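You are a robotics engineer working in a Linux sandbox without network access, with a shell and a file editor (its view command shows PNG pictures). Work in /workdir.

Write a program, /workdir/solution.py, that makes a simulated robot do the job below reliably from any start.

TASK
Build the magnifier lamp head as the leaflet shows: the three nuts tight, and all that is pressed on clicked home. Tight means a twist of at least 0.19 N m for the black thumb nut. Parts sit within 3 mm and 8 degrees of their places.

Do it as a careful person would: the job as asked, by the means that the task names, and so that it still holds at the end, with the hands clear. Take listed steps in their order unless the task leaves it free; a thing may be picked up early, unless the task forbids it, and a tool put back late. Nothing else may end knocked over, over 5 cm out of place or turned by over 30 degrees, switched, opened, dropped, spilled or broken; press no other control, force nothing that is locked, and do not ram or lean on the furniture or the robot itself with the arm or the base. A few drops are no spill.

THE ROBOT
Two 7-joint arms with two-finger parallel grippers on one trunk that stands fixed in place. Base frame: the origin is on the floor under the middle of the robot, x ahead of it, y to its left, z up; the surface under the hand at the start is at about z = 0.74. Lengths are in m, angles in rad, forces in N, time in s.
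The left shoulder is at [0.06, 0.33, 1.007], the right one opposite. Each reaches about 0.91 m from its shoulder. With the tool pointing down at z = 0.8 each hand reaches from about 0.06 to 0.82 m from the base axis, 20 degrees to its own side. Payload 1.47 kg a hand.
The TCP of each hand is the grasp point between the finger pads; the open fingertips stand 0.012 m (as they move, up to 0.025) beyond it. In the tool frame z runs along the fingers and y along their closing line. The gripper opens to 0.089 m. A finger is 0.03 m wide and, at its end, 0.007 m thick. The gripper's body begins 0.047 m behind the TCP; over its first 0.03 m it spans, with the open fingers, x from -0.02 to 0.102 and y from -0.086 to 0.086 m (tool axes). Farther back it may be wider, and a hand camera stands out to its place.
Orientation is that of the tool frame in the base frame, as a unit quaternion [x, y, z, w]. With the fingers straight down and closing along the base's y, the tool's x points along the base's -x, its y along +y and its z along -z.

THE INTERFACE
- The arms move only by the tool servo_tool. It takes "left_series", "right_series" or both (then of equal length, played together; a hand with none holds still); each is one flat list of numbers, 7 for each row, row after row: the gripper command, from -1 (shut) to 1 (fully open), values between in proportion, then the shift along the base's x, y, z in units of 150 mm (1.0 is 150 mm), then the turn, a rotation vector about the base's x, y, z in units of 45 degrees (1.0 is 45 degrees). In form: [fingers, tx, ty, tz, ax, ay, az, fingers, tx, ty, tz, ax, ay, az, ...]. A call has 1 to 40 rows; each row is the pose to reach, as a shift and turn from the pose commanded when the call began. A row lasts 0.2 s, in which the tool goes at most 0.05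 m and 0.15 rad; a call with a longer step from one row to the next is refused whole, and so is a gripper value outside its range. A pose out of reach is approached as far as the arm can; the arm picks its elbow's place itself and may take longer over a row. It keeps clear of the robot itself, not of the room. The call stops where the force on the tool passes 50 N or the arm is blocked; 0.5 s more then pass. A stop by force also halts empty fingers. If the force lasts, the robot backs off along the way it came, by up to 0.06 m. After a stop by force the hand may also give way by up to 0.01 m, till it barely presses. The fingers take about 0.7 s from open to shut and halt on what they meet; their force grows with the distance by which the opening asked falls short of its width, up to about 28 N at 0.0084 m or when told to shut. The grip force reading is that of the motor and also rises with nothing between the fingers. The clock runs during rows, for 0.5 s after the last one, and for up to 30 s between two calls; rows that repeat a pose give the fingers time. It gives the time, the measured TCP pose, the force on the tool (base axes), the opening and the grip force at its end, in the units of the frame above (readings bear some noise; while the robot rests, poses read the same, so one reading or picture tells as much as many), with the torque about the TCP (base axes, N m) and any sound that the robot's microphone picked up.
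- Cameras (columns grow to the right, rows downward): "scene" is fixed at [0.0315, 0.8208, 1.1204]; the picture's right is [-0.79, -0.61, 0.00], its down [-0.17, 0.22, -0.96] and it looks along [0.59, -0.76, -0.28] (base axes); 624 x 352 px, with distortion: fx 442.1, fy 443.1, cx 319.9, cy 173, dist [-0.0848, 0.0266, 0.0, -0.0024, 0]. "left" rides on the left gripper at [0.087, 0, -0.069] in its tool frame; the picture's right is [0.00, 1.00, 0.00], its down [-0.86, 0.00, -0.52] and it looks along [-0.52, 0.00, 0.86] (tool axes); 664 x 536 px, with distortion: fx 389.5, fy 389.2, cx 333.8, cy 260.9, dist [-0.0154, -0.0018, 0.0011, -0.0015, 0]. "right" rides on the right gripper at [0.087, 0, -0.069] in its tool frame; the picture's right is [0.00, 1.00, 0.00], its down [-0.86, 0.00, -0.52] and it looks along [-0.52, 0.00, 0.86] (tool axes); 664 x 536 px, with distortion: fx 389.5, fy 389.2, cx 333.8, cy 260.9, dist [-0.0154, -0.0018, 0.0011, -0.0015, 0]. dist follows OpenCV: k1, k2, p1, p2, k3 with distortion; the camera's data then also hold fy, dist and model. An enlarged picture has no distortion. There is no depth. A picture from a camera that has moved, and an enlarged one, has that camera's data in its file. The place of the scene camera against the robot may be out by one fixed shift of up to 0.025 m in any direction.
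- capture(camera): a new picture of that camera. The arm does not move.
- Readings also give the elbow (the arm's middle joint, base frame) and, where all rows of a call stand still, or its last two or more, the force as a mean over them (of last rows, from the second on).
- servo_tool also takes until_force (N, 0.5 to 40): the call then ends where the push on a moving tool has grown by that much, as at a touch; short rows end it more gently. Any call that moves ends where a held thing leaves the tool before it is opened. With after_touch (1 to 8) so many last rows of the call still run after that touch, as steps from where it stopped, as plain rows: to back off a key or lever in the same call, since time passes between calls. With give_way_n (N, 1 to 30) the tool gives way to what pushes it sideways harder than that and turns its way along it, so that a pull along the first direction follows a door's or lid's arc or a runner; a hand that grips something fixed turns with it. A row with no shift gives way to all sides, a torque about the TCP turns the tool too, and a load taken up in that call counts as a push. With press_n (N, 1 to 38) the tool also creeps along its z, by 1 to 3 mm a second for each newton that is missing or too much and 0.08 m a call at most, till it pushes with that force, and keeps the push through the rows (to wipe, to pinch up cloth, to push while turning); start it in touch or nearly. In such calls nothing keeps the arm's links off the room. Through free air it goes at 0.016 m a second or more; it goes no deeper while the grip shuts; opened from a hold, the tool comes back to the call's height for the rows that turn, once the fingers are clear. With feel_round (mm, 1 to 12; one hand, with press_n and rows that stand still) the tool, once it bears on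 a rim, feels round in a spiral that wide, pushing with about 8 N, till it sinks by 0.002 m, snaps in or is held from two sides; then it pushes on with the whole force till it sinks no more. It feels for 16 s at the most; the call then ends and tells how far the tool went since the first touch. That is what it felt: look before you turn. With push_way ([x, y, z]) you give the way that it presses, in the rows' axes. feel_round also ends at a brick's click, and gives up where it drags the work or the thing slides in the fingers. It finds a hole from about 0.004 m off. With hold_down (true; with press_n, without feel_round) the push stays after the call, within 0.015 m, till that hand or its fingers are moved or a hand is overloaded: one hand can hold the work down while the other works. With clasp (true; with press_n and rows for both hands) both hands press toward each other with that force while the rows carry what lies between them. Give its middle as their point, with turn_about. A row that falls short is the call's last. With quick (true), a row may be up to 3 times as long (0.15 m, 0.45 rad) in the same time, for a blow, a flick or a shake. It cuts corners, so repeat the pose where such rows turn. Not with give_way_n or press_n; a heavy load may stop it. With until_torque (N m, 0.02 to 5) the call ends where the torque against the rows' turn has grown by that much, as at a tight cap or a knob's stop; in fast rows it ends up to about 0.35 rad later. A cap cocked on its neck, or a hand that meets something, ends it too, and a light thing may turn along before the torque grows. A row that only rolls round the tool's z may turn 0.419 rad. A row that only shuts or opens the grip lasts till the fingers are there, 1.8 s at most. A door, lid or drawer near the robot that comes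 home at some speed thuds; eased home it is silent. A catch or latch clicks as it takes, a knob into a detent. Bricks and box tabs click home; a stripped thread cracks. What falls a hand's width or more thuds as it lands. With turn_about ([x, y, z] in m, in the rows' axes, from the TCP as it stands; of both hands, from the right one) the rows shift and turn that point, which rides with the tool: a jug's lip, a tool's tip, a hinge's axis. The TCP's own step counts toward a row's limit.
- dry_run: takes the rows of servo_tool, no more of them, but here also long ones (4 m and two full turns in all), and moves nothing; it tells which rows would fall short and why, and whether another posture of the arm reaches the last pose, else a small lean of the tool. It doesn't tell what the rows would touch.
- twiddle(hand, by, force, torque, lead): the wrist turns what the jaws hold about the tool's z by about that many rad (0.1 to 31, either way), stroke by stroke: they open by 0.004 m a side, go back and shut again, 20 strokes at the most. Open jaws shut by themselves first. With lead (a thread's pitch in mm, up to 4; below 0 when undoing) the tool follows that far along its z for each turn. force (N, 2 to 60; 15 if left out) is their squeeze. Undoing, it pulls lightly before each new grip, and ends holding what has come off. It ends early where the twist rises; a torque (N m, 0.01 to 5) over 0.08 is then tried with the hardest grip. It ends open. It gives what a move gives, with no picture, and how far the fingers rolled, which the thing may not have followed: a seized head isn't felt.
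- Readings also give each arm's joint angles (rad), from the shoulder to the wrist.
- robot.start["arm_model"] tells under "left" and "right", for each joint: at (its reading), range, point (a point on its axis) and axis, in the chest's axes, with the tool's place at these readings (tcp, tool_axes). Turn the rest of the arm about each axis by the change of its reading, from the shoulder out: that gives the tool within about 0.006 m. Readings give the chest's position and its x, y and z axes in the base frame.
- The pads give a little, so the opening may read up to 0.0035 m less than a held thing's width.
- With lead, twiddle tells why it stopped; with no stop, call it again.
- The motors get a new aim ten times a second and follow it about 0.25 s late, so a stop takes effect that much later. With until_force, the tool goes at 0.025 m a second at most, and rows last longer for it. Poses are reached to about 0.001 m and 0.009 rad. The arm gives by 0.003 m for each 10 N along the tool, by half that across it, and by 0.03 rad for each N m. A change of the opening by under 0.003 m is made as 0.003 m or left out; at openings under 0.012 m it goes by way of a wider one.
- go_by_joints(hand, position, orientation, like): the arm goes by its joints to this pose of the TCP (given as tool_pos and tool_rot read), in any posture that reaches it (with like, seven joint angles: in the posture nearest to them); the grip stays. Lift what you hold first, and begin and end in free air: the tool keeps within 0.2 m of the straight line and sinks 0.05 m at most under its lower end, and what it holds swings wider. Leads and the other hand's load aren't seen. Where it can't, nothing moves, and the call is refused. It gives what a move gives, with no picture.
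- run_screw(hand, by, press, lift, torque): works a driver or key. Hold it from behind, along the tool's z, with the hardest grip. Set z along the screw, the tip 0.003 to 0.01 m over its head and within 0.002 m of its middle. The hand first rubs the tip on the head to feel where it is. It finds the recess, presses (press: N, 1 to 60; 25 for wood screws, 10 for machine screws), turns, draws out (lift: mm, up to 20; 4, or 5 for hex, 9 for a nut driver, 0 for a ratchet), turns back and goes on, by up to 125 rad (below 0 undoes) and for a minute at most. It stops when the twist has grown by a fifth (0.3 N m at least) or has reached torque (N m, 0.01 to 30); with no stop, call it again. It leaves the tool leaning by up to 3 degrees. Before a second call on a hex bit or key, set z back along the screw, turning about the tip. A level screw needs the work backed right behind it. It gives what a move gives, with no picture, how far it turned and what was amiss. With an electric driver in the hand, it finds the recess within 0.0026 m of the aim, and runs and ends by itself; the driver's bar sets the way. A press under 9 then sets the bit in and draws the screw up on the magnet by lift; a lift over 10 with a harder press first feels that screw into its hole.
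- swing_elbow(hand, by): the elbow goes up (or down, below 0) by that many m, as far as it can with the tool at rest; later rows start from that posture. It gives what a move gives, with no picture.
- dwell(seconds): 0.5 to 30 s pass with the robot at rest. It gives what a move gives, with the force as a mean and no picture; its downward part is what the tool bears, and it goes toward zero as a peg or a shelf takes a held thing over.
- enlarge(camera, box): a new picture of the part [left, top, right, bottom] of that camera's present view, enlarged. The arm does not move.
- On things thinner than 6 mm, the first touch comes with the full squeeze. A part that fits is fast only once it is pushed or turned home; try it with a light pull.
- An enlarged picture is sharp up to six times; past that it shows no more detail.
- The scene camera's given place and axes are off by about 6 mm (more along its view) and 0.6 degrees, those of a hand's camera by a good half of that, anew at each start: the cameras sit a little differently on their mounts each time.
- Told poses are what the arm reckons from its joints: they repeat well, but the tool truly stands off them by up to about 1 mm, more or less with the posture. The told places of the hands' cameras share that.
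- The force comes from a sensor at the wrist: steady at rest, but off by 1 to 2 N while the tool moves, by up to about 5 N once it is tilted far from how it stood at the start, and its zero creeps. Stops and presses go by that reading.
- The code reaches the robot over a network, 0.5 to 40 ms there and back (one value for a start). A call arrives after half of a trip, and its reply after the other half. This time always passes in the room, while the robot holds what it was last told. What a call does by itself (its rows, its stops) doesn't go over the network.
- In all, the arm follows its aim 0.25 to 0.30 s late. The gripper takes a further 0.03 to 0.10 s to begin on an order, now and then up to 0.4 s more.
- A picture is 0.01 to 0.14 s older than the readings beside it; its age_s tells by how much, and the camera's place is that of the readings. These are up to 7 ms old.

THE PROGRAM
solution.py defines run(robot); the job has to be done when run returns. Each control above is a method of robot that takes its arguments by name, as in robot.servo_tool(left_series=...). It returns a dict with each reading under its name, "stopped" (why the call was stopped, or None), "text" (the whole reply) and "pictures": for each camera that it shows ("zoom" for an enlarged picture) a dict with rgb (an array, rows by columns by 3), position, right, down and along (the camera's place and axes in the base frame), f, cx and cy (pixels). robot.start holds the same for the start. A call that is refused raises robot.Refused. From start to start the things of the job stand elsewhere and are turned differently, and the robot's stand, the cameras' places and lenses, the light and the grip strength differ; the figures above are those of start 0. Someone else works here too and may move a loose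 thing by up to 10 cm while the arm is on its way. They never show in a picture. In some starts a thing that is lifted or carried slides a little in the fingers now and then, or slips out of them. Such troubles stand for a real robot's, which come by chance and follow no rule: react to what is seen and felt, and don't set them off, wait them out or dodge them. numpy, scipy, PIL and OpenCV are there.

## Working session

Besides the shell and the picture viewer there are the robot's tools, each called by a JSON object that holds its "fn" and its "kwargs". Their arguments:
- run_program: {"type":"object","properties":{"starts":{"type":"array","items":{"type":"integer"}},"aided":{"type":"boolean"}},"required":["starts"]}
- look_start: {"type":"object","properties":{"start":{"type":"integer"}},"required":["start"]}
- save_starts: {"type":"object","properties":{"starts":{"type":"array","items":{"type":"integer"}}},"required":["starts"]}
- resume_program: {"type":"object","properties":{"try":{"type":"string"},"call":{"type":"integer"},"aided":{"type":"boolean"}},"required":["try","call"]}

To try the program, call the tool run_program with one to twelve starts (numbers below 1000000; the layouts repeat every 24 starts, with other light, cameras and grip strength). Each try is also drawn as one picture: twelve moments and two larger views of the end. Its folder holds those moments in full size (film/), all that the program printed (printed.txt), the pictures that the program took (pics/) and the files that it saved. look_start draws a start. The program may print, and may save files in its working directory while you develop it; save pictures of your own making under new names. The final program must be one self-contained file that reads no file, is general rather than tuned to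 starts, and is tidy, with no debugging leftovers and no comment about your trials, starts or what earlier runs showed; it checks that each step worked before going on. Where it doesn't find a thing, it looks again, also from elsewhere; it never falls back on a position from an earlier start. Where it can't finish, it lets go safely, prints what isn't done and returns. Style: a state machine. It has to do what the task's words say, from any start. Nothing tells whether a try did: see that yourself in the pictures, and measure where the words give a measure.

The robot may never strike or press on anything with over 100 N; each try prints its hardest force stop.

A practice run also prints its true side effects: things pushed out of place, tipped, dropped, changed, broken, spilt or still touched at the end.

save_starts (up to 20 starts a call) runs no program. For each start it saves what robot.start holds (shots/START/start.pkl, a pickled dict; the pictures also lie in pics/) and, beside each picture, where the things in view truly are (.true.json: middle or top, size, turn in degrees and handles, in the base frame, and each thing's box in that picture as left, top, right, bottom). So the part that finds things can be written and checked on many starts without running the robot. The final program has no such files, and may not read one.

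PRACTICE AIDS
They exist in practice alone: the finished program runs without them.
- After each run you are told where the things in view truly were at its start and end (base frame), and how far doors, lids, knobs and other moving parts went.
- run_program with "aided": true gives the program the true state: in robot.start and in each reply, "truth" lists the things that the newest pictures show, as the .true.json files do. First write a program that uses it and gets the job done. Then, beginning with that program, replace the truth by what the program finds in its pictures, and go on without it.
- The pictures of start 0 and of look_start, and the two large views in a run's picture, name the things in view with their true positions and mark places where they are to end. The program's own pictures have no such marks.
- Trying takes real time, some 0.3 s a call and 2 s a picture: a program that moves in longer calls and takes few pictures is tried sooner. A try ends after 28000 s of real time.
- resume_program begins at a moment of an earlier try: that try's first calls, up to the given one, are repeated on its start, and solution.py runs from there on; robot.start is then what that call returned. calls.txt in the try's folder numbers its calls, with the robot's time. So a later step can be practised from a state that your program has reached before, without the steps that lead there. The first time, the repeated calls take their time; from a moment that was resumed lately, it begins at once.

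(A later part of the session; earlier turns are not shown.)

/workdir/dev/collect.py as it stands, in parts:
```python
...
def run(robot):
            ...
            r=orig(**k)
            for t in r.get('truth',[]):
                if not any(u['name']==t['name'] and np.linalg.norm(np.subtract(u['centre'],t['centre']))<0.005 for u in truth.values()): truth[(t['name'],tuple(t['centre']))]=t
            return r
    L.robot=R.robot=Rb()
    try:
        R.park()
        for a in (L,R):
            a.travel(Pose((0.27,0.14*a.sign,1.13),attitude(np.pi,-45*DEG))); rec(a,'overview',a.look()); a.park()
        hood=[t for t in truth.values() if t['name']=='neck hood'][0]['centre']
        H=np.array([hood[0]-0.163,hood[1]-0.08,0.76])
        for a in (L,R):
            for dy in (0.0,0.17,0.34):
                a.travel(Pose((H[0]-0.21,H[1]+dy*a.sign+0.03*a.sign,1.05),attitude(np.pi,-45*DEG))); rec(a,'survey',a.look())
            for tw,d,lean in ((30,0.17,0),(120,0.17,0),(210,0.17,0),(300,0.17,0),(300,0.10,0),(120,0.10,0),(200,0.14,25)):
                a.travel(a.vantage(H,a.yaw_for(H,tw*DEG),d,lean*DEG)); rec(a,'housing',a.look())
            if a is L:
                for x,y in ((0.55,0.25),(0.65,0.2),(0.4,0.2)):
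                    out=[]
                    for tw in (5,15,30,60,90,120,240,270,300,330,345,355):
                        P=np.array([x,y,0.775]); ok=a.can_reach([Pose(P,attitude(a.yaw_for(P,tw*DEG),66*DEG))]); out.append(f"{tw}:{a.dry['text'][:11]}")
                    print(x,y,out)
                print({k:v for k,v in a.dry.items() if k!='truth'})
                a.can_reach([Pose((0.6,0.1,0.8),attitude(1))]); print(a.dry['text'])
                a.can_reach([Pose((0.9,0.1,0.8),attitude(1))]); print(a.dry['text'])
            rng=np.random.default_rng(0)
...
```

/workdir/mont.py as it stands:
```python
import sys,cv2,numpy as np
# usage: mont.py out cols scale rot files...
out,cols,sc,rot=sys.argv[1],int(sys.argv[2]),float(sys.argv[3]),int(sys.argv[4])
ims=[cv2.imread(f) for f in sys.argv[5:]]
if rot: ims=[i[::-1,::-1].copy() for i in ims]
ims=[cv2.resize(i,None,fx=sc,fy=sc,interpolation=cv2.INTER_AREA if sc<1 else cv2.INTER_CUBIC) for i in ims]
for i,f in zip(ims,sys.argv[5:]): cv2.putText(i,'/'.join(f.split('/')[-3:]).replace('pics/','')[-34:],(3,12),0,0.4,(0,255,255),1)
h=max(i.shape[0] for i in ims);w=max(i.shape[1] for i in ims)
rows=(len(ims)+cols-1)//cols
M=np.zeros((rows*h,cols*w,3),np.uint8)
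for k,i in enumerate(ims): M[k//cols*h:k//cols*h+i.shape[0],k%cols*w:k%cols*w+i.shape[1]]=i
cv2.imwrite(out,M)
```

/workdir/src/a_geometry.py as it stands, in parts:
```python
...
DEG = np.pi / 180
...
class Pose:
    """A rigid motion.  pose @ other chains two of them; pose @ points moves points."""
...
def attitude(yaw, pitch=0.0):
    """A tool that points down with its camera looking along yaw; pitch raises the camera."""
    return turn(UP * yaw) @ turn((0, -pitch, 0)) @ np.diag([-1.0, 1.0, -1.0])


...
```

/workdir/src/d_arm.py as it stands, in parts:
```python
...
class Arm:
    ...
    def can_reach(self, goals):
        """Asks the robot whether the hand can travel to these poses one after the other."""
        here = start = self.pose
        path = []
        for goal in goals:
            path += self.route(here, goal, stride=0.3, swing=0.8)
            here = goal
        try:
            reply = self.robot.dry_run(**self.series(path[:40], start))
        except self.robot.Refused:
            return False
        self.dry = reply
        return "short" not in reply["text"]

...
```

{"fn": "run_program", "kwargs": {"starts": [2], "aided": true}}

```text
start 2: the program ran to its end; ended at 191 s after 187 calls; force stops 0; side effects: none; picture: runs/013_start2/film.png
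truly, at the start (base frame, m): cushion ring middle [0.746, -0.273, 0.754], turned -90.0 degrees; magnifier lens middle [0.601, -0.279, 0.757], turned 58.0 degrees; clamp ring middle [0.741, -0.133, 0.756], turned -90.0 degrees; black thumb nut middle [0.471, -0.248, 0.752], turned -90.0 degrees; black thumb nut middle [0.531, -0.143, 0.757], turned -90.0 degrees; black thumb nut middle [0.502, -0.185, 0.757], turned -54.0 degrees; yellow bulb unit middle [0.567, 0.191, 0.759], turned -72.0 degrees; yellow bulb unit middle [0.495, 0.474, 0.749], turned 31.0 degrees; yellow bulb unit middle [0.468, 0.436, 0.749], turned 89.0 degrees; purple bulb unit middle [0.466, 0.089, 0.749], turned 167.0 degrees; purple bulb unit middle [0.537, 0.467, 0.749], turned 92.0 degrees; purple bulb unit middle [0.521, 0.388, 0.759], turned 19.0 degrees; lamp driver middle [0.828, -0.268, 0.756], turned 121.0 degrees; red plug-in fuse middle [0.498, -0.301, 0.755], turned 154.0 degrees; neck hood middle [0.769, 0.137, 0.768], turned -90.0 degrees; dimmer knob middle [0.769, -0.021, 0.758], turned -90.0 degrees
truly, at the end (base frame, m): cushion ring middle [0.746, -0.273, 0.754], turned -90.0 degrees; magnifier lens middle [0.601, -0.279, 0.757], turned 58.0 degrees; clamp ring middle [0.741, -0.133, 0.756], turned -90.0 degrees; black thumb nut middle [0.471, -0.248, 0.752], turned -90.0 degrees; black thumb nut middle [0.531, -0.143, 0.757], turned -90.0 degrees; black thumb nut middle [0.502, -0.185, 0.757], turned -54.0 degrees; yellow bulb unit middle [0.567, 0.191, 0.759], turned -72.0 degrees; yellow bulb unit middle [0.495, 0.474, 0.749], turned 31.0 degrees; yellow bulb unit middle [0.468, 0.436, 0.749], turned 89.0 degrees; purple bulb unit middle [0.466, 0.089, 0.749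], turned 167.0 degrees; purple bulb unit middle [0.537, 0.467, 0.749], turned 92.0 degrees; purple bulb unit middle [0.521, 0.388, 0.759], turned 19.0 degrees; lamp driver middle [0.828, -0.268, 0.756], turned 121.0 degrees; red plug-in fuse middle [0.498, -0.301, 0.755], turned 154.0 degrees; neck hood middle [0.769, 0.137, 0.768], turned -90.0 degrees; dimmer knob middle [0.769, -0.021, 0.758], turned -90.0 degrees
0.55 0.25 ['5:every row i', '15:every row i', '30:every row i', '60:every row i', '90:every row i', '120:every row i', '240:every row i', '270:every row i', '300:every row i', '330:every row i', '345:every row i', '355:every row i']
0.65 0.2 ['5:every row i', '15:every row i', '30:every row i', '60:every row i', '90:every row i', '120:left hand w', '240:left hand w', '270:every row i', '300:every row i', '330:every row i', '345:every row i', '355:every row i']
0.4 0.2 ['5:left hand w', '15:left hand w', '30:every row i', '60:every row i', '90:every row i', '120:every row i', '240:every row i', '270:every row i', '300:every row i', '330:every row i', '345:every row i', '355:every row i']
{'stopped': None, 'text': 'every row is in reach', 'every row is in reach': '', 'pictures': {}}
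every row is in reach
left hand would fall short: row 2, 3, 4 (row 2: the arm is stretched; short by 0.008 m and 0.035 rad; no clear posture reaches the last pose from here)
time 190.5 70
```

```bash
cd /workdir; ls runs/013_start2; python3 mont.py /tmp/a.png 5 0.56 0 $(ls runs/013_start2/pics/*zoom.png | head -20);  python3 mont.py /tmp/b.png 9 0.32 1 $(ls runs/013_start2/pics/*zoom.png | tail -n +13)
```

```text
calls.txt
data.pkl
film
film.png
pics
printed.txt
solution.py
```

View /tmp/a.png

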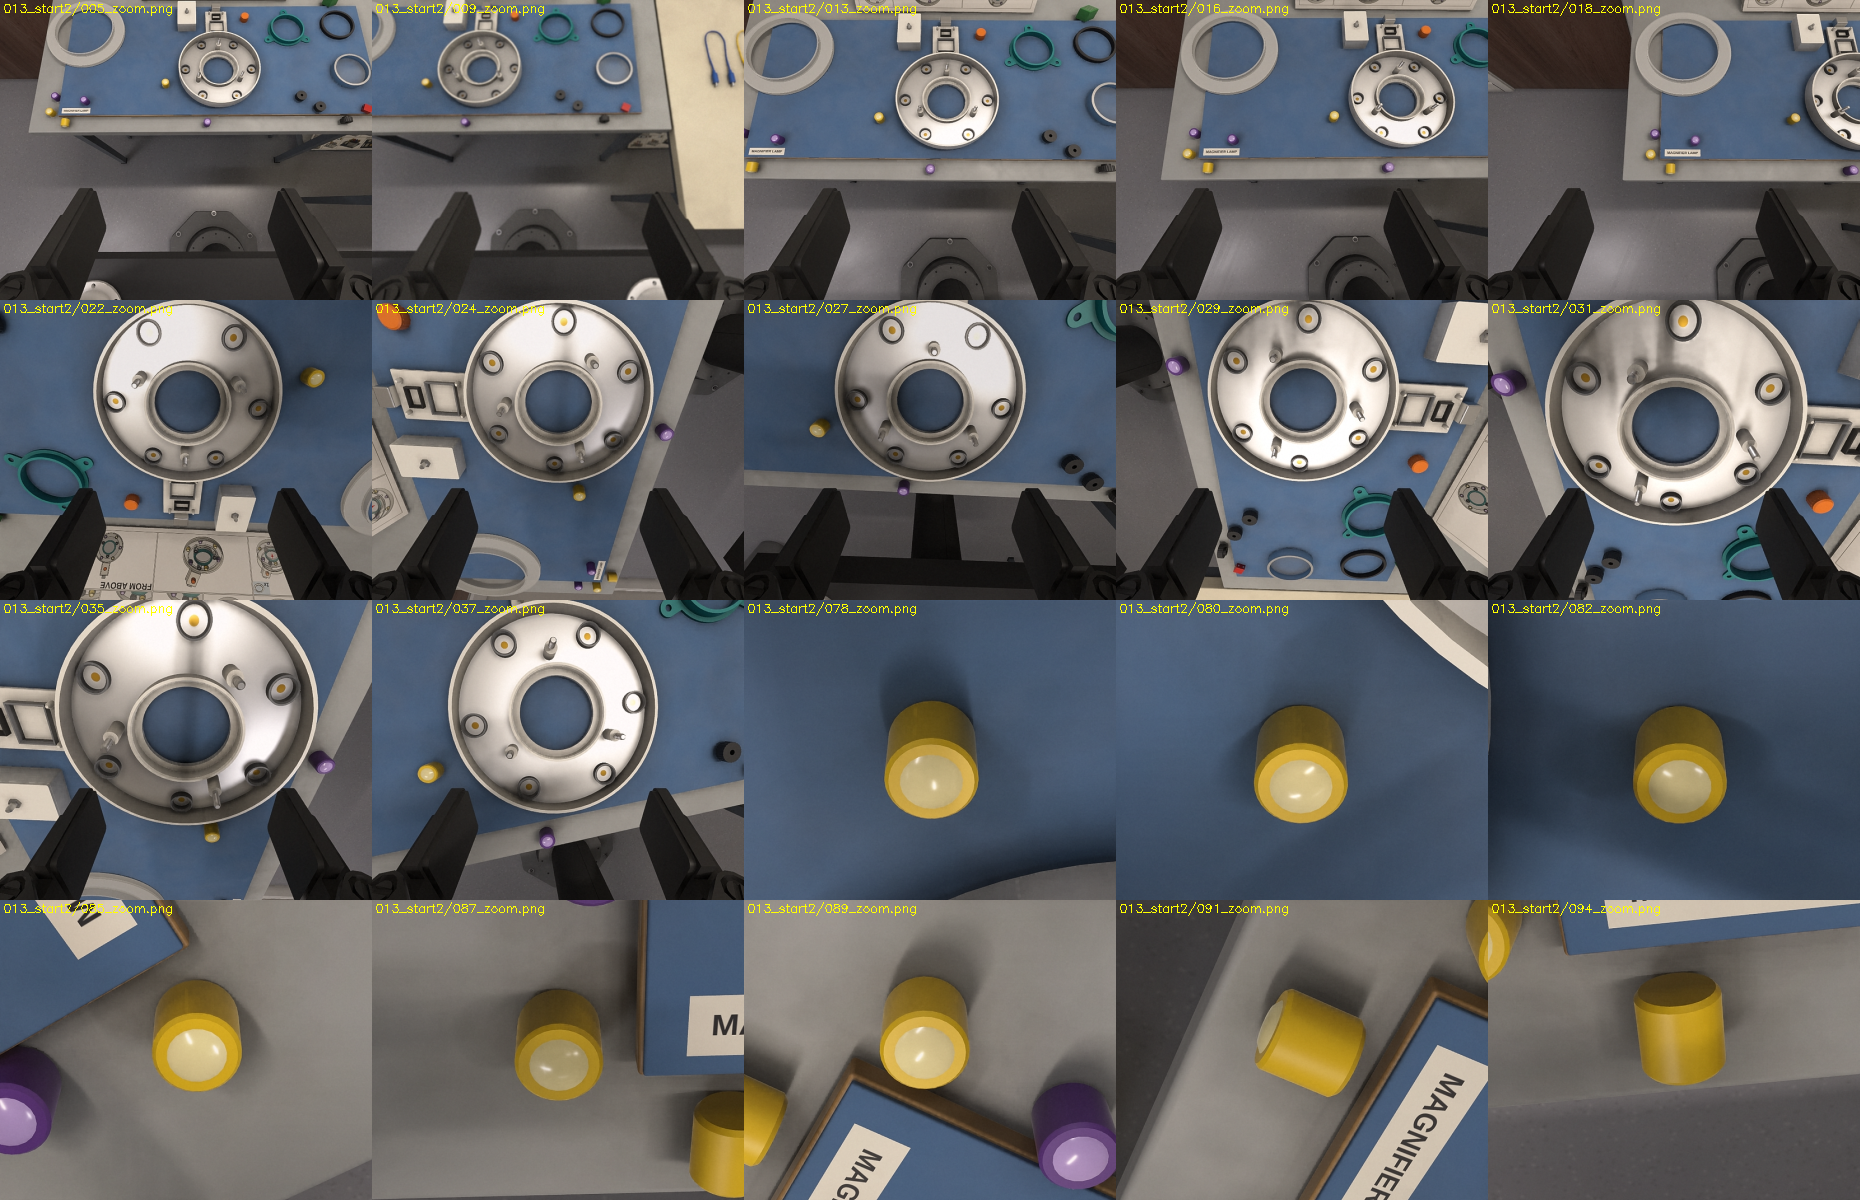

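View /tmp/b.png

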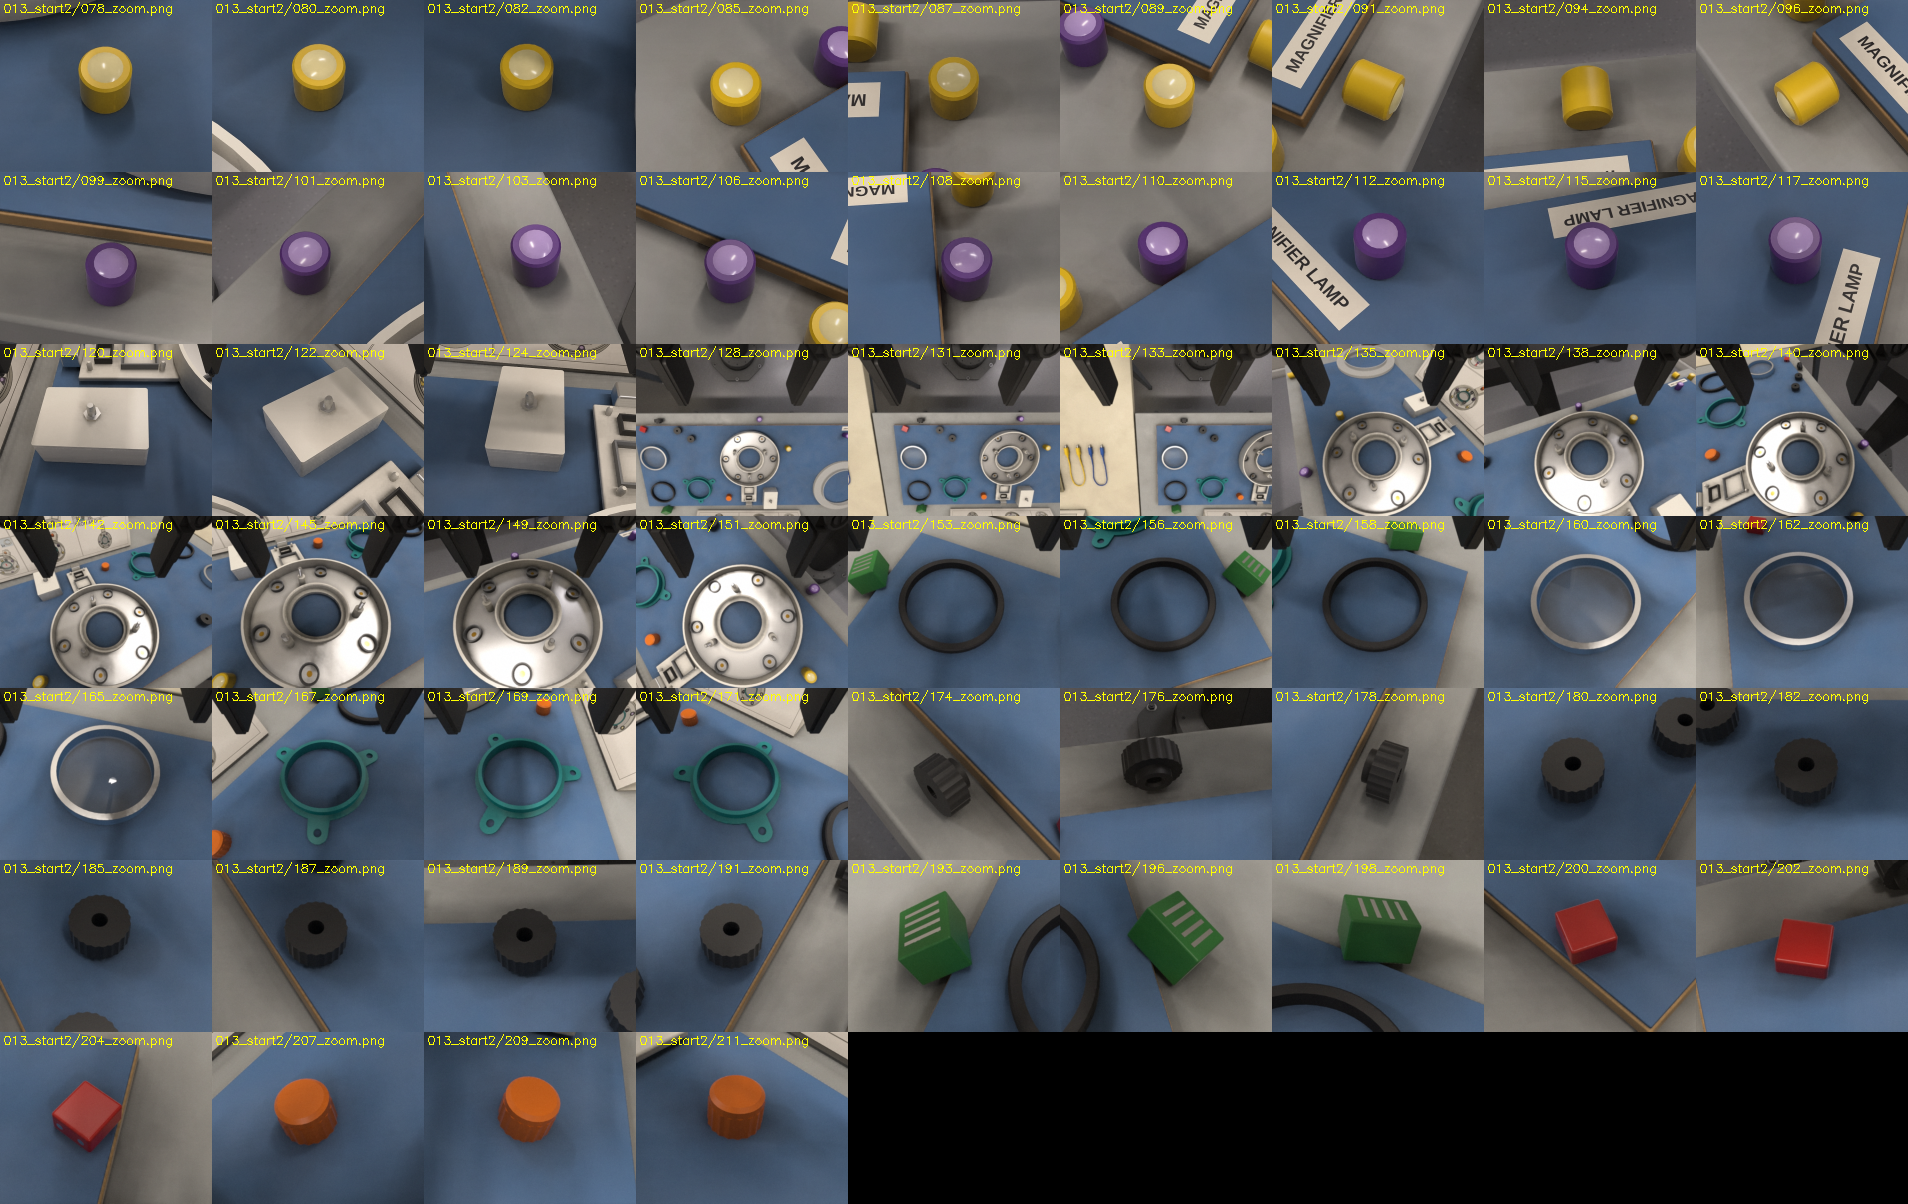

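```bash
cd /workdir && python3 - <<'E'
s=open('src/d_arm.py').read()
s=s.replace('''        self.dry = reply
        return "short" not in reply["text"]''','''        return "fall short" not in reply["text"]''')
open('src/d_arm.py','w').write(s)
s=open('dev/collect.py').read()
s=s.replace("Pose((0.27,0.14*a.sign,1.13),attitude(np.pi,-45*DEG))","Pose((0.27,0.14*a.sign,1.16),attitude(np.pi,-55*DEG))")
s=s.replace("Pose((H[0]-0.21,H[1]+dy*a.sign+0.03*a.sign,1.05),attitude(np.pi,-45*DEG))","Pose((H[0]-0.13,H[1]+dy*a.sign+0.03*a.sign,1.04),attitude(np.pi,-45*DEG))")
i=s.index("            if a is L:\n"); j=s.index("            rng=")
s=s[:i]+s[j:]
open('dev/collect.py','w').write(s)
E
cat src/a_geometry.py src/d_arm.py dev/collect.py > solution.py && python3 -c "import solution"
```

```text
(no output)
```

{"fn": "run_program", "kwargs": {"starts": [4,6,10,11,14,16,17], "aided": true}}

```text
start 4: the program ran to its end; ended at 196 s after 149 calls; force stops 0; side effects: none; picture: runs/014_start4/film.png
truly, at the start (base frame, m): cushion ring middle [0.74, -0.235, 0.754], turned 90.0 degrees; magnifier lens middle [0.621, -0.223, 0.757], turned -90.0 degrees; clamp ring middle [0.741, -0.083, 0.756], turned -90.0 degrees; black thumb nut middle [0.561, -0.04, 0.757], turned -86.0 degrees; black thumb nut middle [0.569, -0.305, 0.749], turned 17.0 degrees; black thumb nut middle [0.606, -0.126, 0.757], turned -21.0 degrees; yellow bulb unit middle [0.539, 0.247, 0.759], turned -90.0 degrees; yellow bulb unit middle [0.647, 0.504, 0.759], turned -136.0 degrees; yellow bulb unit middle [0.488, 0.237, 0.759], turned 155.0 degrees; purple bulb unit middle [0.473, 0.334, 0.749], turned 47.0 degrees; purple bulb unit middle [0.496, 0.463, 0.759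], turned -162.0 degrees; purple bulb unit middle [0.489, 0.375, 0.759], turned -97.0 degrees; lamp driver middle [0.466, -0.096, 0.75], turned 80.0 degrees; red plug-in fuse middle [0.537, -0.099, 0.755], turned -1.0 degrees; neck hood middle [0.769, 0.187, 0.768], turned -90.0 degrees; dimmer knob middle [0.474, 0.099, 0.752], turned -12.0 degrees
truly, at the end (base frame, m): cushion ring middle [0.74, -0.235, 0.754], turned 90.0 degrees; magnifier lens middle [0.621, -0.223, 0.757], turned -90.0 degrees; clamp ring middle [0.741, -0.083, 0.756], turned -90.0 degrees; black thumb nut middle [0.561, -0.04, 0.757], turned -86.0 degrees; black thumb nut middle [0.569, -0.305, 0.749], turned 17.0 degrees; black thumb nut middle [0.606, -0.126, 0.757], turned -21.0 degrees; yellow bulb unit middle [0.539, 0.247, 0.759], turned -90.0 degrees; yellow bulb unit middle [0.647, 0.504, 0.759], turned -136.0 degrees; yellow bulb unit middle [0.488, 0.237, 0.759], turned 155.0 degrees; purple bulb unit middle [0.473, 0.334, 0.749], turned 47.0 degrees; purple bulb unit middle [0.496, 0.463, 0.759], turned -162.0 degrees; purple bulb unit middle [0.489, 0.375, 0.759], turned -97.0 degrees; lamp driver middle [0.466, -0.096, 0.75], turned 80.0 degrees; red plug-in fuse middle [0.537, -0.099, 0.755], turned -1.0 degrees; neck hood middle [0.769, 0.187, 0.768], turned -90.0 degrees; dimmer knob middle [0.474, 0.099, 0.752], turned -12.0 degrees
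time 196.4 70

start 6: the program ran to its end; ended at 189 s after 149 calls; force stops 0; side effects: none; picture: runs/014_start6/film.png
truly, at the start (base frame, m): cushion ring middle [0.746, -0.323, 0.754], turned -90.0 degrees; magnifier lens middle [0.621, -0.323, 0.757], turned -90.0 degrees; clamp ring middle [0.741, -0.183, 0.756], turned -90.0 degrees; black thumb nut middle [0.475, -0.174, 0.749], turned 50.0 degrees; black thumb nut middle [0.603, -0.193, 0.757], turned -157.0 degrees; black thumb nut middle [0.541, -0.355, 0.757], turned 42.0 degrees; yellow bulb unit middle [0.539, 0.147, 0.759], turned -90.0 degrees; yellow bulb unit middle [0.467, 0.398, 0.749], turned 169.0 degrees; yellow bulb unit middle [0.498, 0.25, 0.759], turned -108.0 degrees; purple bulb unit middle [0.473, -0.125, 0.749], turned 92.0 degrees; purple bulb unit middle [0.466, 0.353, 0.749], turned -88.0 degrees; purple bulb unit middle [0.558, 0.398, 0.759], turned 131.0 degrees; lamp driver middle [0.469, 0.104, 0.75], turned 2.0 degrees; red plug-in fuse middle [0.569, -0.251, 0.755], turned 119.0 degrees; neck hood middle [0.769, 0.087, 0.768], turned -90.0 degrees; dimmer knob middle [0.769, -0.071, 0.758], turned -90.0 degrees
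truly, at the end (base frame, m): cushion ring middle [0.746, -0.323, 0.754], turned -90.0 degrees; magnifier lens middle [0.621, -0.323, 0.757], turned -90.0 degrees; clamp ring middle [0.741, -0.183, 0.756], turned -90.0 degrees; black thumb nut middle [0.475, -0.174, 0.749], turned 50.0 degrees; black thumb nut middle [0.603, -0.193, 0.757], turned -157.0 degrees; black thumb nut middle [0.541, -0.355, 0.757], turned 42.0 degrees; yellow bulb unit middle [0.539, 0.147, 0.759], turned -90.0 degrees; yellow bulb unit middle [0.467, 0.398, 0.749], turned 169.0 degrees; yellow bulb unit middle [0.498, 0.25, 0.759], turned -108.0 degrees; purple bulb unit middle [0.473, -0.125, 0.749], turned 92.0 degrees; purple bulb unit middle [0.466, 0.353, 0.749], turned -88.0 degrees; purple bulb unit middle [0.558, 0.398, 0.759], turned 131.0 degrees; lamp driver middle [0.469, 0.104, 0.75], turned 2.0 degrees; red plug-in fuse middle [0.569, -0.251, 0.755], turned 119.0 degrees; neck hood middle [0.769, 0.087, 0.768], turned -90.0 degrees; dimmer knob middle [0.769, -0.071, 0.758], turned -90.0 degrees
time 189.3 70

start 10: the program ran to its end; ended at 189 s after 149 calls; force stops 0; side effects: none; picture: runs/014_start10/film.png
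truly, at the start (base frame, m): cushion ring middle [0.76, -0.275, 0.754], turned 3.0 degrees; magnifier lens middle [0.563, -0.289, 0.757], turned 10.0 degrees; clamp ring middle [0.741, -0.133, 0.756], turned -90.0 degrees; black thumb nut middle [0.632, -0.097, 0.757], turned 135.0 degrees; black thumb nut middle [0.476, -0.078, 0.749], turned -2.0 degrees; black thumb nut middle [0.644, -0.245, 0.757], turned 64.0 degrees; yellow bulb unit middle [0.539, 0.197, 0.759], turned -90.0 degrees; yellow bulb unit middle [0.499, 0.311, 0.759], turned 55.0 degrees; yellow bulb unit middle [0.668, 0.467, 0.749], turned 1.0 degrees; purple bulb unit middle [0.511, 0.247, 0.759], turned 145.0 degrees; purple bulb unit middle [0.502, 0.404, 0.759], turned -90.0 degrees; purple bulb unit middle [0.499, 0.21, 0.759], turned 13.0 degrees; lamp driver middle [0.46, -0.136, 0.753], turned 111.0 degrees; red plug-in fuse middle [0.626, -0.15, 0.755], turned 171.0 degrees; neck hood middle [0.769, 0.137, 0.768], turned -90.0 degrees; dimmer knob middle [0.769, -0.021, 0.758], turned -90.0 degrees
truly, at the end (base frame, m): cushion ring middle [0.76, -0.275, 0.754], turned 3.0 degrees; magnifier lens middle [0.563, -0.289, 0.757], turned 10.0 degrees; clamp ring middle [0.741, -0.133, 0.756], turned -90.0 degrees; black thumb nut middle [0.632, -0.097, 0.757], turned 135.0 degrees; black thumb nut middle [0.476, -0.078, 0.749], turned -2.0 degrees; black thumb nut middle [0.644, -0.245, 0.757], turned 64.0 degrees; yellow bulb unit middle [0.539, 0.197, 0.759], turned -90.0 degrees; yellow bulb unit middle [0.499, 0.311, 0.759], turned 55.0 degrees; yellow bulb unit middle [0.668, 0.467, 0.749], turned 1.0 degrees; purple bulb unit middle [0.511, 0.247, 0.759], turned 145.0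 degrees; purple bulb unit middle [0.502, 0.404, 0.759], turned -90.0 degrees; purple bulb unit middle [0.499, 0.21, 0.759], turned 13.0 degrees; lamp driver middle [0.46, -0.136, 0.753], turned 111.0 degrees; red plug-in fuse middle [0.626, -0.15, 0.755], turned 171.0 degrees; neck hood middle [0.769, 0.137, 0.768], turned -90.0 degrees; dimmer knob middle [0.769, -0.021, 0.758], turned -90.0 degrees
time 188.7 70

start 11: the program ran to its end; ended at 195 s after 149 calls; force stops 0; side effects: none; picture: runs/014_start11/film.png
truly, at the start (base frame, m): cushion ring middle [0.545, -0.349, 0.754], turned 144.0 degrees; magnifier lens middle [0.73, -0.312, 0.757], turned -9.0 degrees; clamp ring middle [0.791, -0.183, 0.756], turned -90.0 degrees; black thumb nut middle [0.597, 0.197, 0.757], turned 28.0 degrees; black thumb nut middle [0.522, 0.052, 0.747], turned 52.0 degrees; black thumb nut middle [0.563, -0.254, 0.757], turned 82.0 degrees; yellow bulb unit middle [0.681, 0.159, 0.759], turned 114.0 degrees; yellow bulb unit middle [0.576, 0.417, 0.749], turned 94.0 degrees; yellow bulb unit middle [0.542, 0.302, 0.759], turned 154.0 degrees; purple bulb unit middle [0.517, 0.42, 0.749], turned -84.0 degrees; purple bulb unit middle [0.518, 0.135, 0.749], turned 115.0 degrees; purple bulb unit middle [0.664, 0.209, 0.759], turned 129.0 degrees; lamp driver middle [0.519, -0.147, 0.755], turned -56.0 degrees; red plug-in fuse middle [0.686, -0.237, 0.755], turned -142.0 degrees; neck hood middle [0.819, 0.087, 0.768], turned -90.0 degrees; dimmer knob middle [0.701, -0.182, 0.758], turned -5.0 degrees
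truly, at the end (base frame, m): cushion ring middle [0.545, -0.349, 0.754], turned 144.0 degrees; magnifier lens middle [0.73, -0.312, 0.757], turned -9.0 degrees; clamp ring middle [0.791, -0.183, 0.756], turned -90.0 degrees; black thumb nut middle [0.597, 0.197, 0.757], turned 28.0 degrees; black thumb nut middle [0.522, 0.052, 0.747], turned 52.0 degrees; black thumb nut middle [0.563, -0.254, 0.757], turned 82.0 degrees; yellow bulb unit middle [0.681, 0.159, 0.759], turned 114.0 degrees; yellow bulb unit middle [0.576, 0.417, 0.749], turned 94.0 degrees; yellow bulb unit middle [0.542, 0.302, 0.759], turned 154.0 degrees; purple bulb unit middle [0.517, 0.42, 0.749], turned -84.0 degrees; purple bulb unit middle [0.518, 0.135, 0.749], turned 115.0 degrees; purple bulb unit middle [0.664, 0.209, 0.759], turned 129.0 degrees; lamp driver middle [0.519, -0.147, 0.755], turned -56.0 degrees; red plug-in fuse middle [0.686, -0.237, 0.755], turned -142.0 degrees; neck hood middle [0.819, 0.087, 0.768], turned -90.0 degrees; dimmer knob middle [0.701, -0.182, 0.758], turned -5.0 degrees
time 195.3 70

start 14: the program ran to its end; ended at 196 s after 149 calls; force stops 0; side effects: none; picture: runs/014_start14/film.png
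truly, at the start (base frame, m): cushion ring middle [0.791, -0.268, 0.754], turned 175.0 degrees; magnifier lens middle [0.527, -0.292, 0.757], turned -23.0 degrees; clamp ring middle [0.741, -0.133, 0.756], turned -90.0 degrees; black thumb nut middle [0.478, -0.175, 0.752], turned 106.0 degrees; black thumb nut middle [0.469, -0.107, 0.747], turned -138.0 degrees; black thumb nut middle [0.625, -0.192, 0.757], turned -80.0 degrees; yellow bulb unit middle [0.577, 0.184, 0.759], turned 164.0 degrees; yellow bulb unit middle [0.467, 0.096, 0.749], turned 172.0 degrees; yellow bulb unit middle [0.53, 0.477, 0.749], turned 178.0 degrees; purple bulb unit middle [0.549, 0.282, 0.759], turned 11.0 degrees; purple bulb unit middle [0.469, 0.208, 0.749], turned -88.0 degrees; purple bulb unit middle [0.491, 0.404, 0.759], turned 138.0 degrees; lamp driver middle [0.667, -0.339, 0.76], turned -2.0 degrees; red plug-in fuse middle [0.711, -0.227, 0.755], turned 26.0 degrees; neck hood middle [0.769, 0.137, 0.768], turned -90.0 degrees; dimmer knob middle [0.769, -0.021, 0.758], turned -90.0 degrees
truly, at the end (base frame, m): cushion ring middle [0.791, -0.268, 0.754], turned 175.0 degrees; magnifier lens middle [0.527, -0.292, 0.757], turned -23.0 degrees; clamp ring middle [0.741, -0.133, 0.756], turned -90.0 degrees; black thumb nut middle [0.478, -0.175, 0.752], turned 106.0 degrees; black thumb nut middle [0.469, -0.107, 0.747], turned -138.0 degrees; black thumb nut middle [0.625, -0.192, 0.757], turned -80.0 degrees; yellow bulb unit middle [0.577, 0.184, 0.759], turned 164.0 degrees; yellow bulb unit middle [0.467, 0.096, 0.749], turned 172.0 degrees; yellow bulb unit middle [0.53, 0.477, 0.749], turned 178.0 degrees; purple bulb unit middle [0.549, 0.282, 0.759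], turned 11.0 degrees; purple bulb unit middle [0.469, 0.208, 0.749], turned -88.0 degrees; purple bulb unit middle [0.491, 0.404, 0.759], turned 138.0 degrees; lamp driver middle [0.667, -0.339, 0.76], turned -2.0 degrees; red plug-in fuse middle [0.711, -0.227, 0.755], turned 26.0 degrees; neck hood middle [0.769, 0.137, 0.768], turned -90.0 degrees; dimmer knob middle [0.769, -0.021, 0.758], turned -90.0 degrees
time 195.9 70

start 16: the program ran to its end; ended at 189 s after 149 calls; force stops 0; side effects: none; picture: runs/014_start16/film.png
truly, at the start (base frame, m): cushion ring middle [0.546, -0.373, 0.754], turned -90.0 degrees; magnifier lens middle [0.421, -0.373, 0.757], turned -90.0 degrees; clamp ring middle [0.531, -0.241, 0.756], turned -102.0 degrees; black thumb nut middle [0.276, -0.262, 0.749], turned -65.0 degrees; black thumb nut middle [0.376, -0.198, 0.757], turned 75.0 degrees; black thumb nut middle [0.342, -0.273, 0.757], turned -61.0 degrees; yellow bulb unit middle [0.356, 0.091, 0.759], turned 142.0 degrees; yellow bulb unit middle [0.27, 0.323, 0.749], turned 94.0 degrees; yellow bulb unit middle [0.331, 0.217, 0.759], turned 91.0 degrees; purple bulb unit middle [0.277, 0.101, 0.749], turned -13.0 degrees; purple bulb unit middle [0.27, 0.299, 0.749], turned -89.0 degrees; purple bulb unit middle [0.364, 0.263, 0.759], turned 160.0 degrees; lamp driver middle [0.269, -0.105, 0.755], turned -7.0 degrees; red plug-in fuse middle [0.312, -0.359, 0.755], turned -161.0 degrees; neck hood middle [0.569, 0.037, 0.768], turned -90.0 degrees; dimmer knob middle [0.631, -0.312, 0.748], turned -47.0 degrees
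truly, at the end (base frame, m): cushion ring middle [0.546, -0.373, 0.754], turned -90.0 degrees; magnifier lens middle [0.421, -0.373, 0.757], turned -90.0 degrees; clamp ring middle [0.531, -0.241, 0.756], turned -102.0 degrees; black thumb nut middle [0.276, -0.262, 0.749], turned -65.0 degrees; black thumb nut middle [0.376, -0.198, 0.757], turned 75.0 degrees; black thumb nut middle [0.342, -0.273, 0.757], turned -61.0 degrees; yellow bulb unit middle [0.356, 0.091, 0.759], turned 142.0 degrees; yellow bulb unit middle [0.27, 0.323, 0.749], turned 94.0 degrees; yellow bulb unit middle [0.331, 0.217, 0.759], turned 91.0 degrees; purple bulb unit middle [0.277, 0.101, 0.749], turned -13.0 degrees; purple bulb unit middle [0.27, 0.299, 0.749], turned -89.0 degrees; purple bulb unit middle [0.364, 0.263, 0.759], turned 160.0 degrees; lamp driver middle [0.269, -0.105, 0.755], turned -7.0 degrees; red plug-in fuse middle [0.312, -0.359, 0.755], turned -161.0 degrees; neck hood middle [0.569, 0.037, 0.768], turned -90.0 degrees; dimmer knob middle [0.631, -0.312, 0.748], turned -47.0 degrees
time 189.3 70

start 17: the program crashed; ended at 15 s after 6 calls; force stops 0; side effects: none; picture: runs/014_start17/film.png
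truly, at the start (base frame, m): cushion ring middle [0.646, -0.373, 0.754], turned -90.0 degrees; magnifier lens middle [0.457, -0.384, 0.757], turned 1.0 degrees; clamp ring middle [0.665, -0.229, 0.756], turned -169.0 degrees; black thumb nut middle [0.729, -0.361, 0.747], turned -86.0 degrees; black thumb nut middle [0.395, -0.233, 0.757], turned 178.0 degrees; black thumb nut middle [0.468, -0.305, 0.757], turned 125.0 degrees; yellow bulb unit middle [0.549, 0.086, 0.759], turned -53.0 degrees; yellow bulb unit middle [0.416, 0.289, 0.759], turned -82.0 degrees; yellow bulb unit middle [0.497, 0.35, 0.759], turned 19.0 degrees; purple bulb unit middle [0.434, 0.175, 0.759], turned -79.0 degrees; purple bulb unit middle [0.402, 0.25, 0.759], turned 144.0 degrees; purple bulb unit middle [0.414, 0.094, 0.759], turned 71.0 degrees; lamp driver middle [0.662, -0.458, 0.755], turned 173.0 degrees; red plug-in fuse middle [0.542, -0.319, 0.755], turned -106.0 degrees; neck hood middle [0.669, 0.037, 0.768], turned -90.0 degrees; dimmer knob middle [0.669, -0.121, 0.758], turned -90.0 degrees
truly, at the end (base frame, m): cushion ring middle [0.646, -0.373, 0.754], turned -90.0 degrees; magnifier lens middle [0.457, -0.384, 0.757], turned 1.0 degrees; clamp ring middle [0.665, -0.229, 0.756], turned -169.0 degrees; black thumb nut middle [0.729, -0.361, 0.747], turned -86.0 degrees; black thumb nut middle [0.395, -0.233, 0.757], turned 178.0 degrees; black thumb nut middle [0.468, -0.305, 0.757], turned 125.0 degrees; yellow bulb unit middle [0.549, 0.086, 0.759], turned -53.0 degrees; yellow bulb unit middle [0.416, 0.289, 0.759], turned -82.0 degrees; yellow bulb unit middle [0.497, 0.35, 0.759], turned 19.0 degrees; purple bulb unit middle [0.434, 0.175, 0.759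], turned -79.0 degrees; purple bulb unit middle [0.402, 0.25, 0.759], turned 144.0 degrees; purple bulb unit middle [0.414, 0.094, 0.759], turned 71.0 degrees; lamp driver middle [0.662, -0.458, 0.755], turned 173.0 degrees; red plug-in fuse middle [0.542, -0.319, 0.755], turned -106.0 degrees; neck hood middle [0.669, 0.037, 0.768], turned -90.0 degrees; dimmer knob middle [0.669, -0.121, 0.758], turned -90.0 degrees
time 15.0 1
Traceback (most recent call last):
  File "solution.py", line 344, in run
    a.travel(Pose((0.27,0.14*a.sign,1.16),attitude(np.pi,-55*DEG))); rec(a,'overview',a.look()); a.park()
    ~~~~~~~~^^^^^^^^^^^^^^^^^^^^^^^^^^^^^^^^^^^^^^^^^^^^^^^^^^^^^^^
  File "solution.py", line 246, in travel
    raise Trouble(f"the {self.side} hand did not get where it was sent")
<run_path>.Trouble: the right hand did not get where it was sent
```

```bash
ls /workdir/runs
```

```text
002_start0
003_start0
004_start0
006_start0
007_start0
008_start0
009_start0
010_start0
011_start0
012_start0
013_start2
014_start10
014_start11
014_start14
014_start16
014_start17
014_start4
014_start6
```

```bash
cd /workdir && cut -c1-260 runs/014_start17/calls.txt; python3 - <<'E'
import pickle,numpy as np
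np.set_printoptions(precision=2,suppress=True,linewidth=170)
D=pickle.load(open('runs/014_start17/data.pkl','rb')); S=D['start']; print(S['right_tool_pos'],S['right_joint angles'],S['left_tool_pos'])
for s in (4,11,16):
  D=pickle.load(open(f'runs/014_start{s}/data.pkl','rb'))
  for side in('left','right'):
    e=[(str(l['label'])[:9],round(np.degrees(l['twist'])),round(180-np.degrees(l['joints'][6])*(-1 if side=='left' else -1)*-1 if 0 else np.degrees(l['joints'][6])*(1 if side=='left' else -1)+180)) for l in D['log'] if l['side']==side]
    print(s,side,[x for x in e if abs(x[1]-x[2])>8][:14])
print([(l['label'],l['joints']) for l in D['log'][:2]])
E
```

```text
1 1.8 s servo_tool
2 6.6 s servo_tool
3 7.8 s servo_tool
4 7.8 s enlarge
5 12.2 s servo_tool
6 15.0 s servo_tool
[0.5043, -0.3495, 1.0341] [1.518, -0.611, -1.234, 1.939, -0.578, 1.454, -2.712] [0.4556, 0.0812, 1.023]
4 left [('overview', 283, 218), ('survey', 242, 223), ('survey', 127, 162), ('housing', 120, 107), ('housing', 210, 190), ('housing', 300, 274), ('housing', 300, 271), ('housing', 120, 105), ('housing', 200, 175), ("('yellow ", 279, 248), ("('yellow ", 159, 142), ("('yellow ", 39, 30), ("('yellow ", 40, 24), ("('yellow ", 160, 135)]
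4 right [('overview', 77, 157), ('survey', 100, 133), ('survey', 112, 149), ('survey', 151, 175), ('housing', 30, 48), ('housing', 120, 133), ('housing', 210, 221), ('housing', 300, 310), ('housing', 300, 310), ('housing', 120, 136), ('housing', 200, 231), ("('cushion", 290, 303), ("('cushion", 70, 91), ("('cushion", 20, 42)]
11 left [('overview', 283, 219), ('survey', 162, 180), ('housing', 300, 288), ('housing', 300, 286), ('housing', 200, 184), ("('black t", 280, 260), ("('black t", 160, 150), ("('black t", 280, 266), ("('yellow ", 280, 264), ("('yellow ", 280, 265), ("('yellow ", 280, 270), ("('purple ", 281, 271), ("('purple ", 161, 150), ("('purple ", 280, 260)]
11 right [('overview', 77, 127), ('survey', 193, 165), ('housing', 300, 291), ('housing', 300, 288), ('housing', 200, 187), ("('magnifi", 280, 264), ("('clamp r", 290, 274), ("('black t", 281, 268), ("('lamp dr", 280, 267), ("('red plu", 160, 148), ("('red plu", 280, 260), ("('dimmer ", 279, 260), ("('dimmer ", 160, 148)]
16 left [('overview', 283, 205), ('survey', 278, 222), ('survey', 273, 208), ("('yellow ", 40, 50), ("('yellow ", 280, 254), ("('yellow ", 280, 251), ("('yellow ", 160, 146), ("('purple ", 160, 146), ("('purple ", 280, 251), ("('purple ", 280, 255), ("('purple ", 39, 51), ("('neck ho", 290, 301), ("('neck ho", 70, 99), ("('neck ho", 20, 52)]
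16 right [('overview', 77, 153), ('survey', 85, 141), ('survey', 95, 159), ('survey', 264, 188), ('housing', 200, 218), ("('cushion", 70, 80), ("('cushion", 20, 32), ("('magnifi", 40, 31), ("('magnifi", 160, 141), ("('magnifi", 281, 242), ("('clamp r", 280, 245), ("('clamp r", 160, 140), ("('clamp r", 40, 29), ("('black t", 40, 74)]
[('overview', array([ 0.09, -1.52,  0.6 ,  2.64,  0.28,  1.03,  0.43])), ('overview', array([ 0.13, -1.48,  0.59,  2.63,  0.23,  1.03,  0.47]))]
```

```bash
cd /workdir && f=($(ls runs/014_start10/pics/*zoom.png)); python3 mont.py /tmp/a.png 2 1.4 1 ${f[8]} ${f[9]} ${f[10]} ${f[11]}
```

```text
(no output)
```

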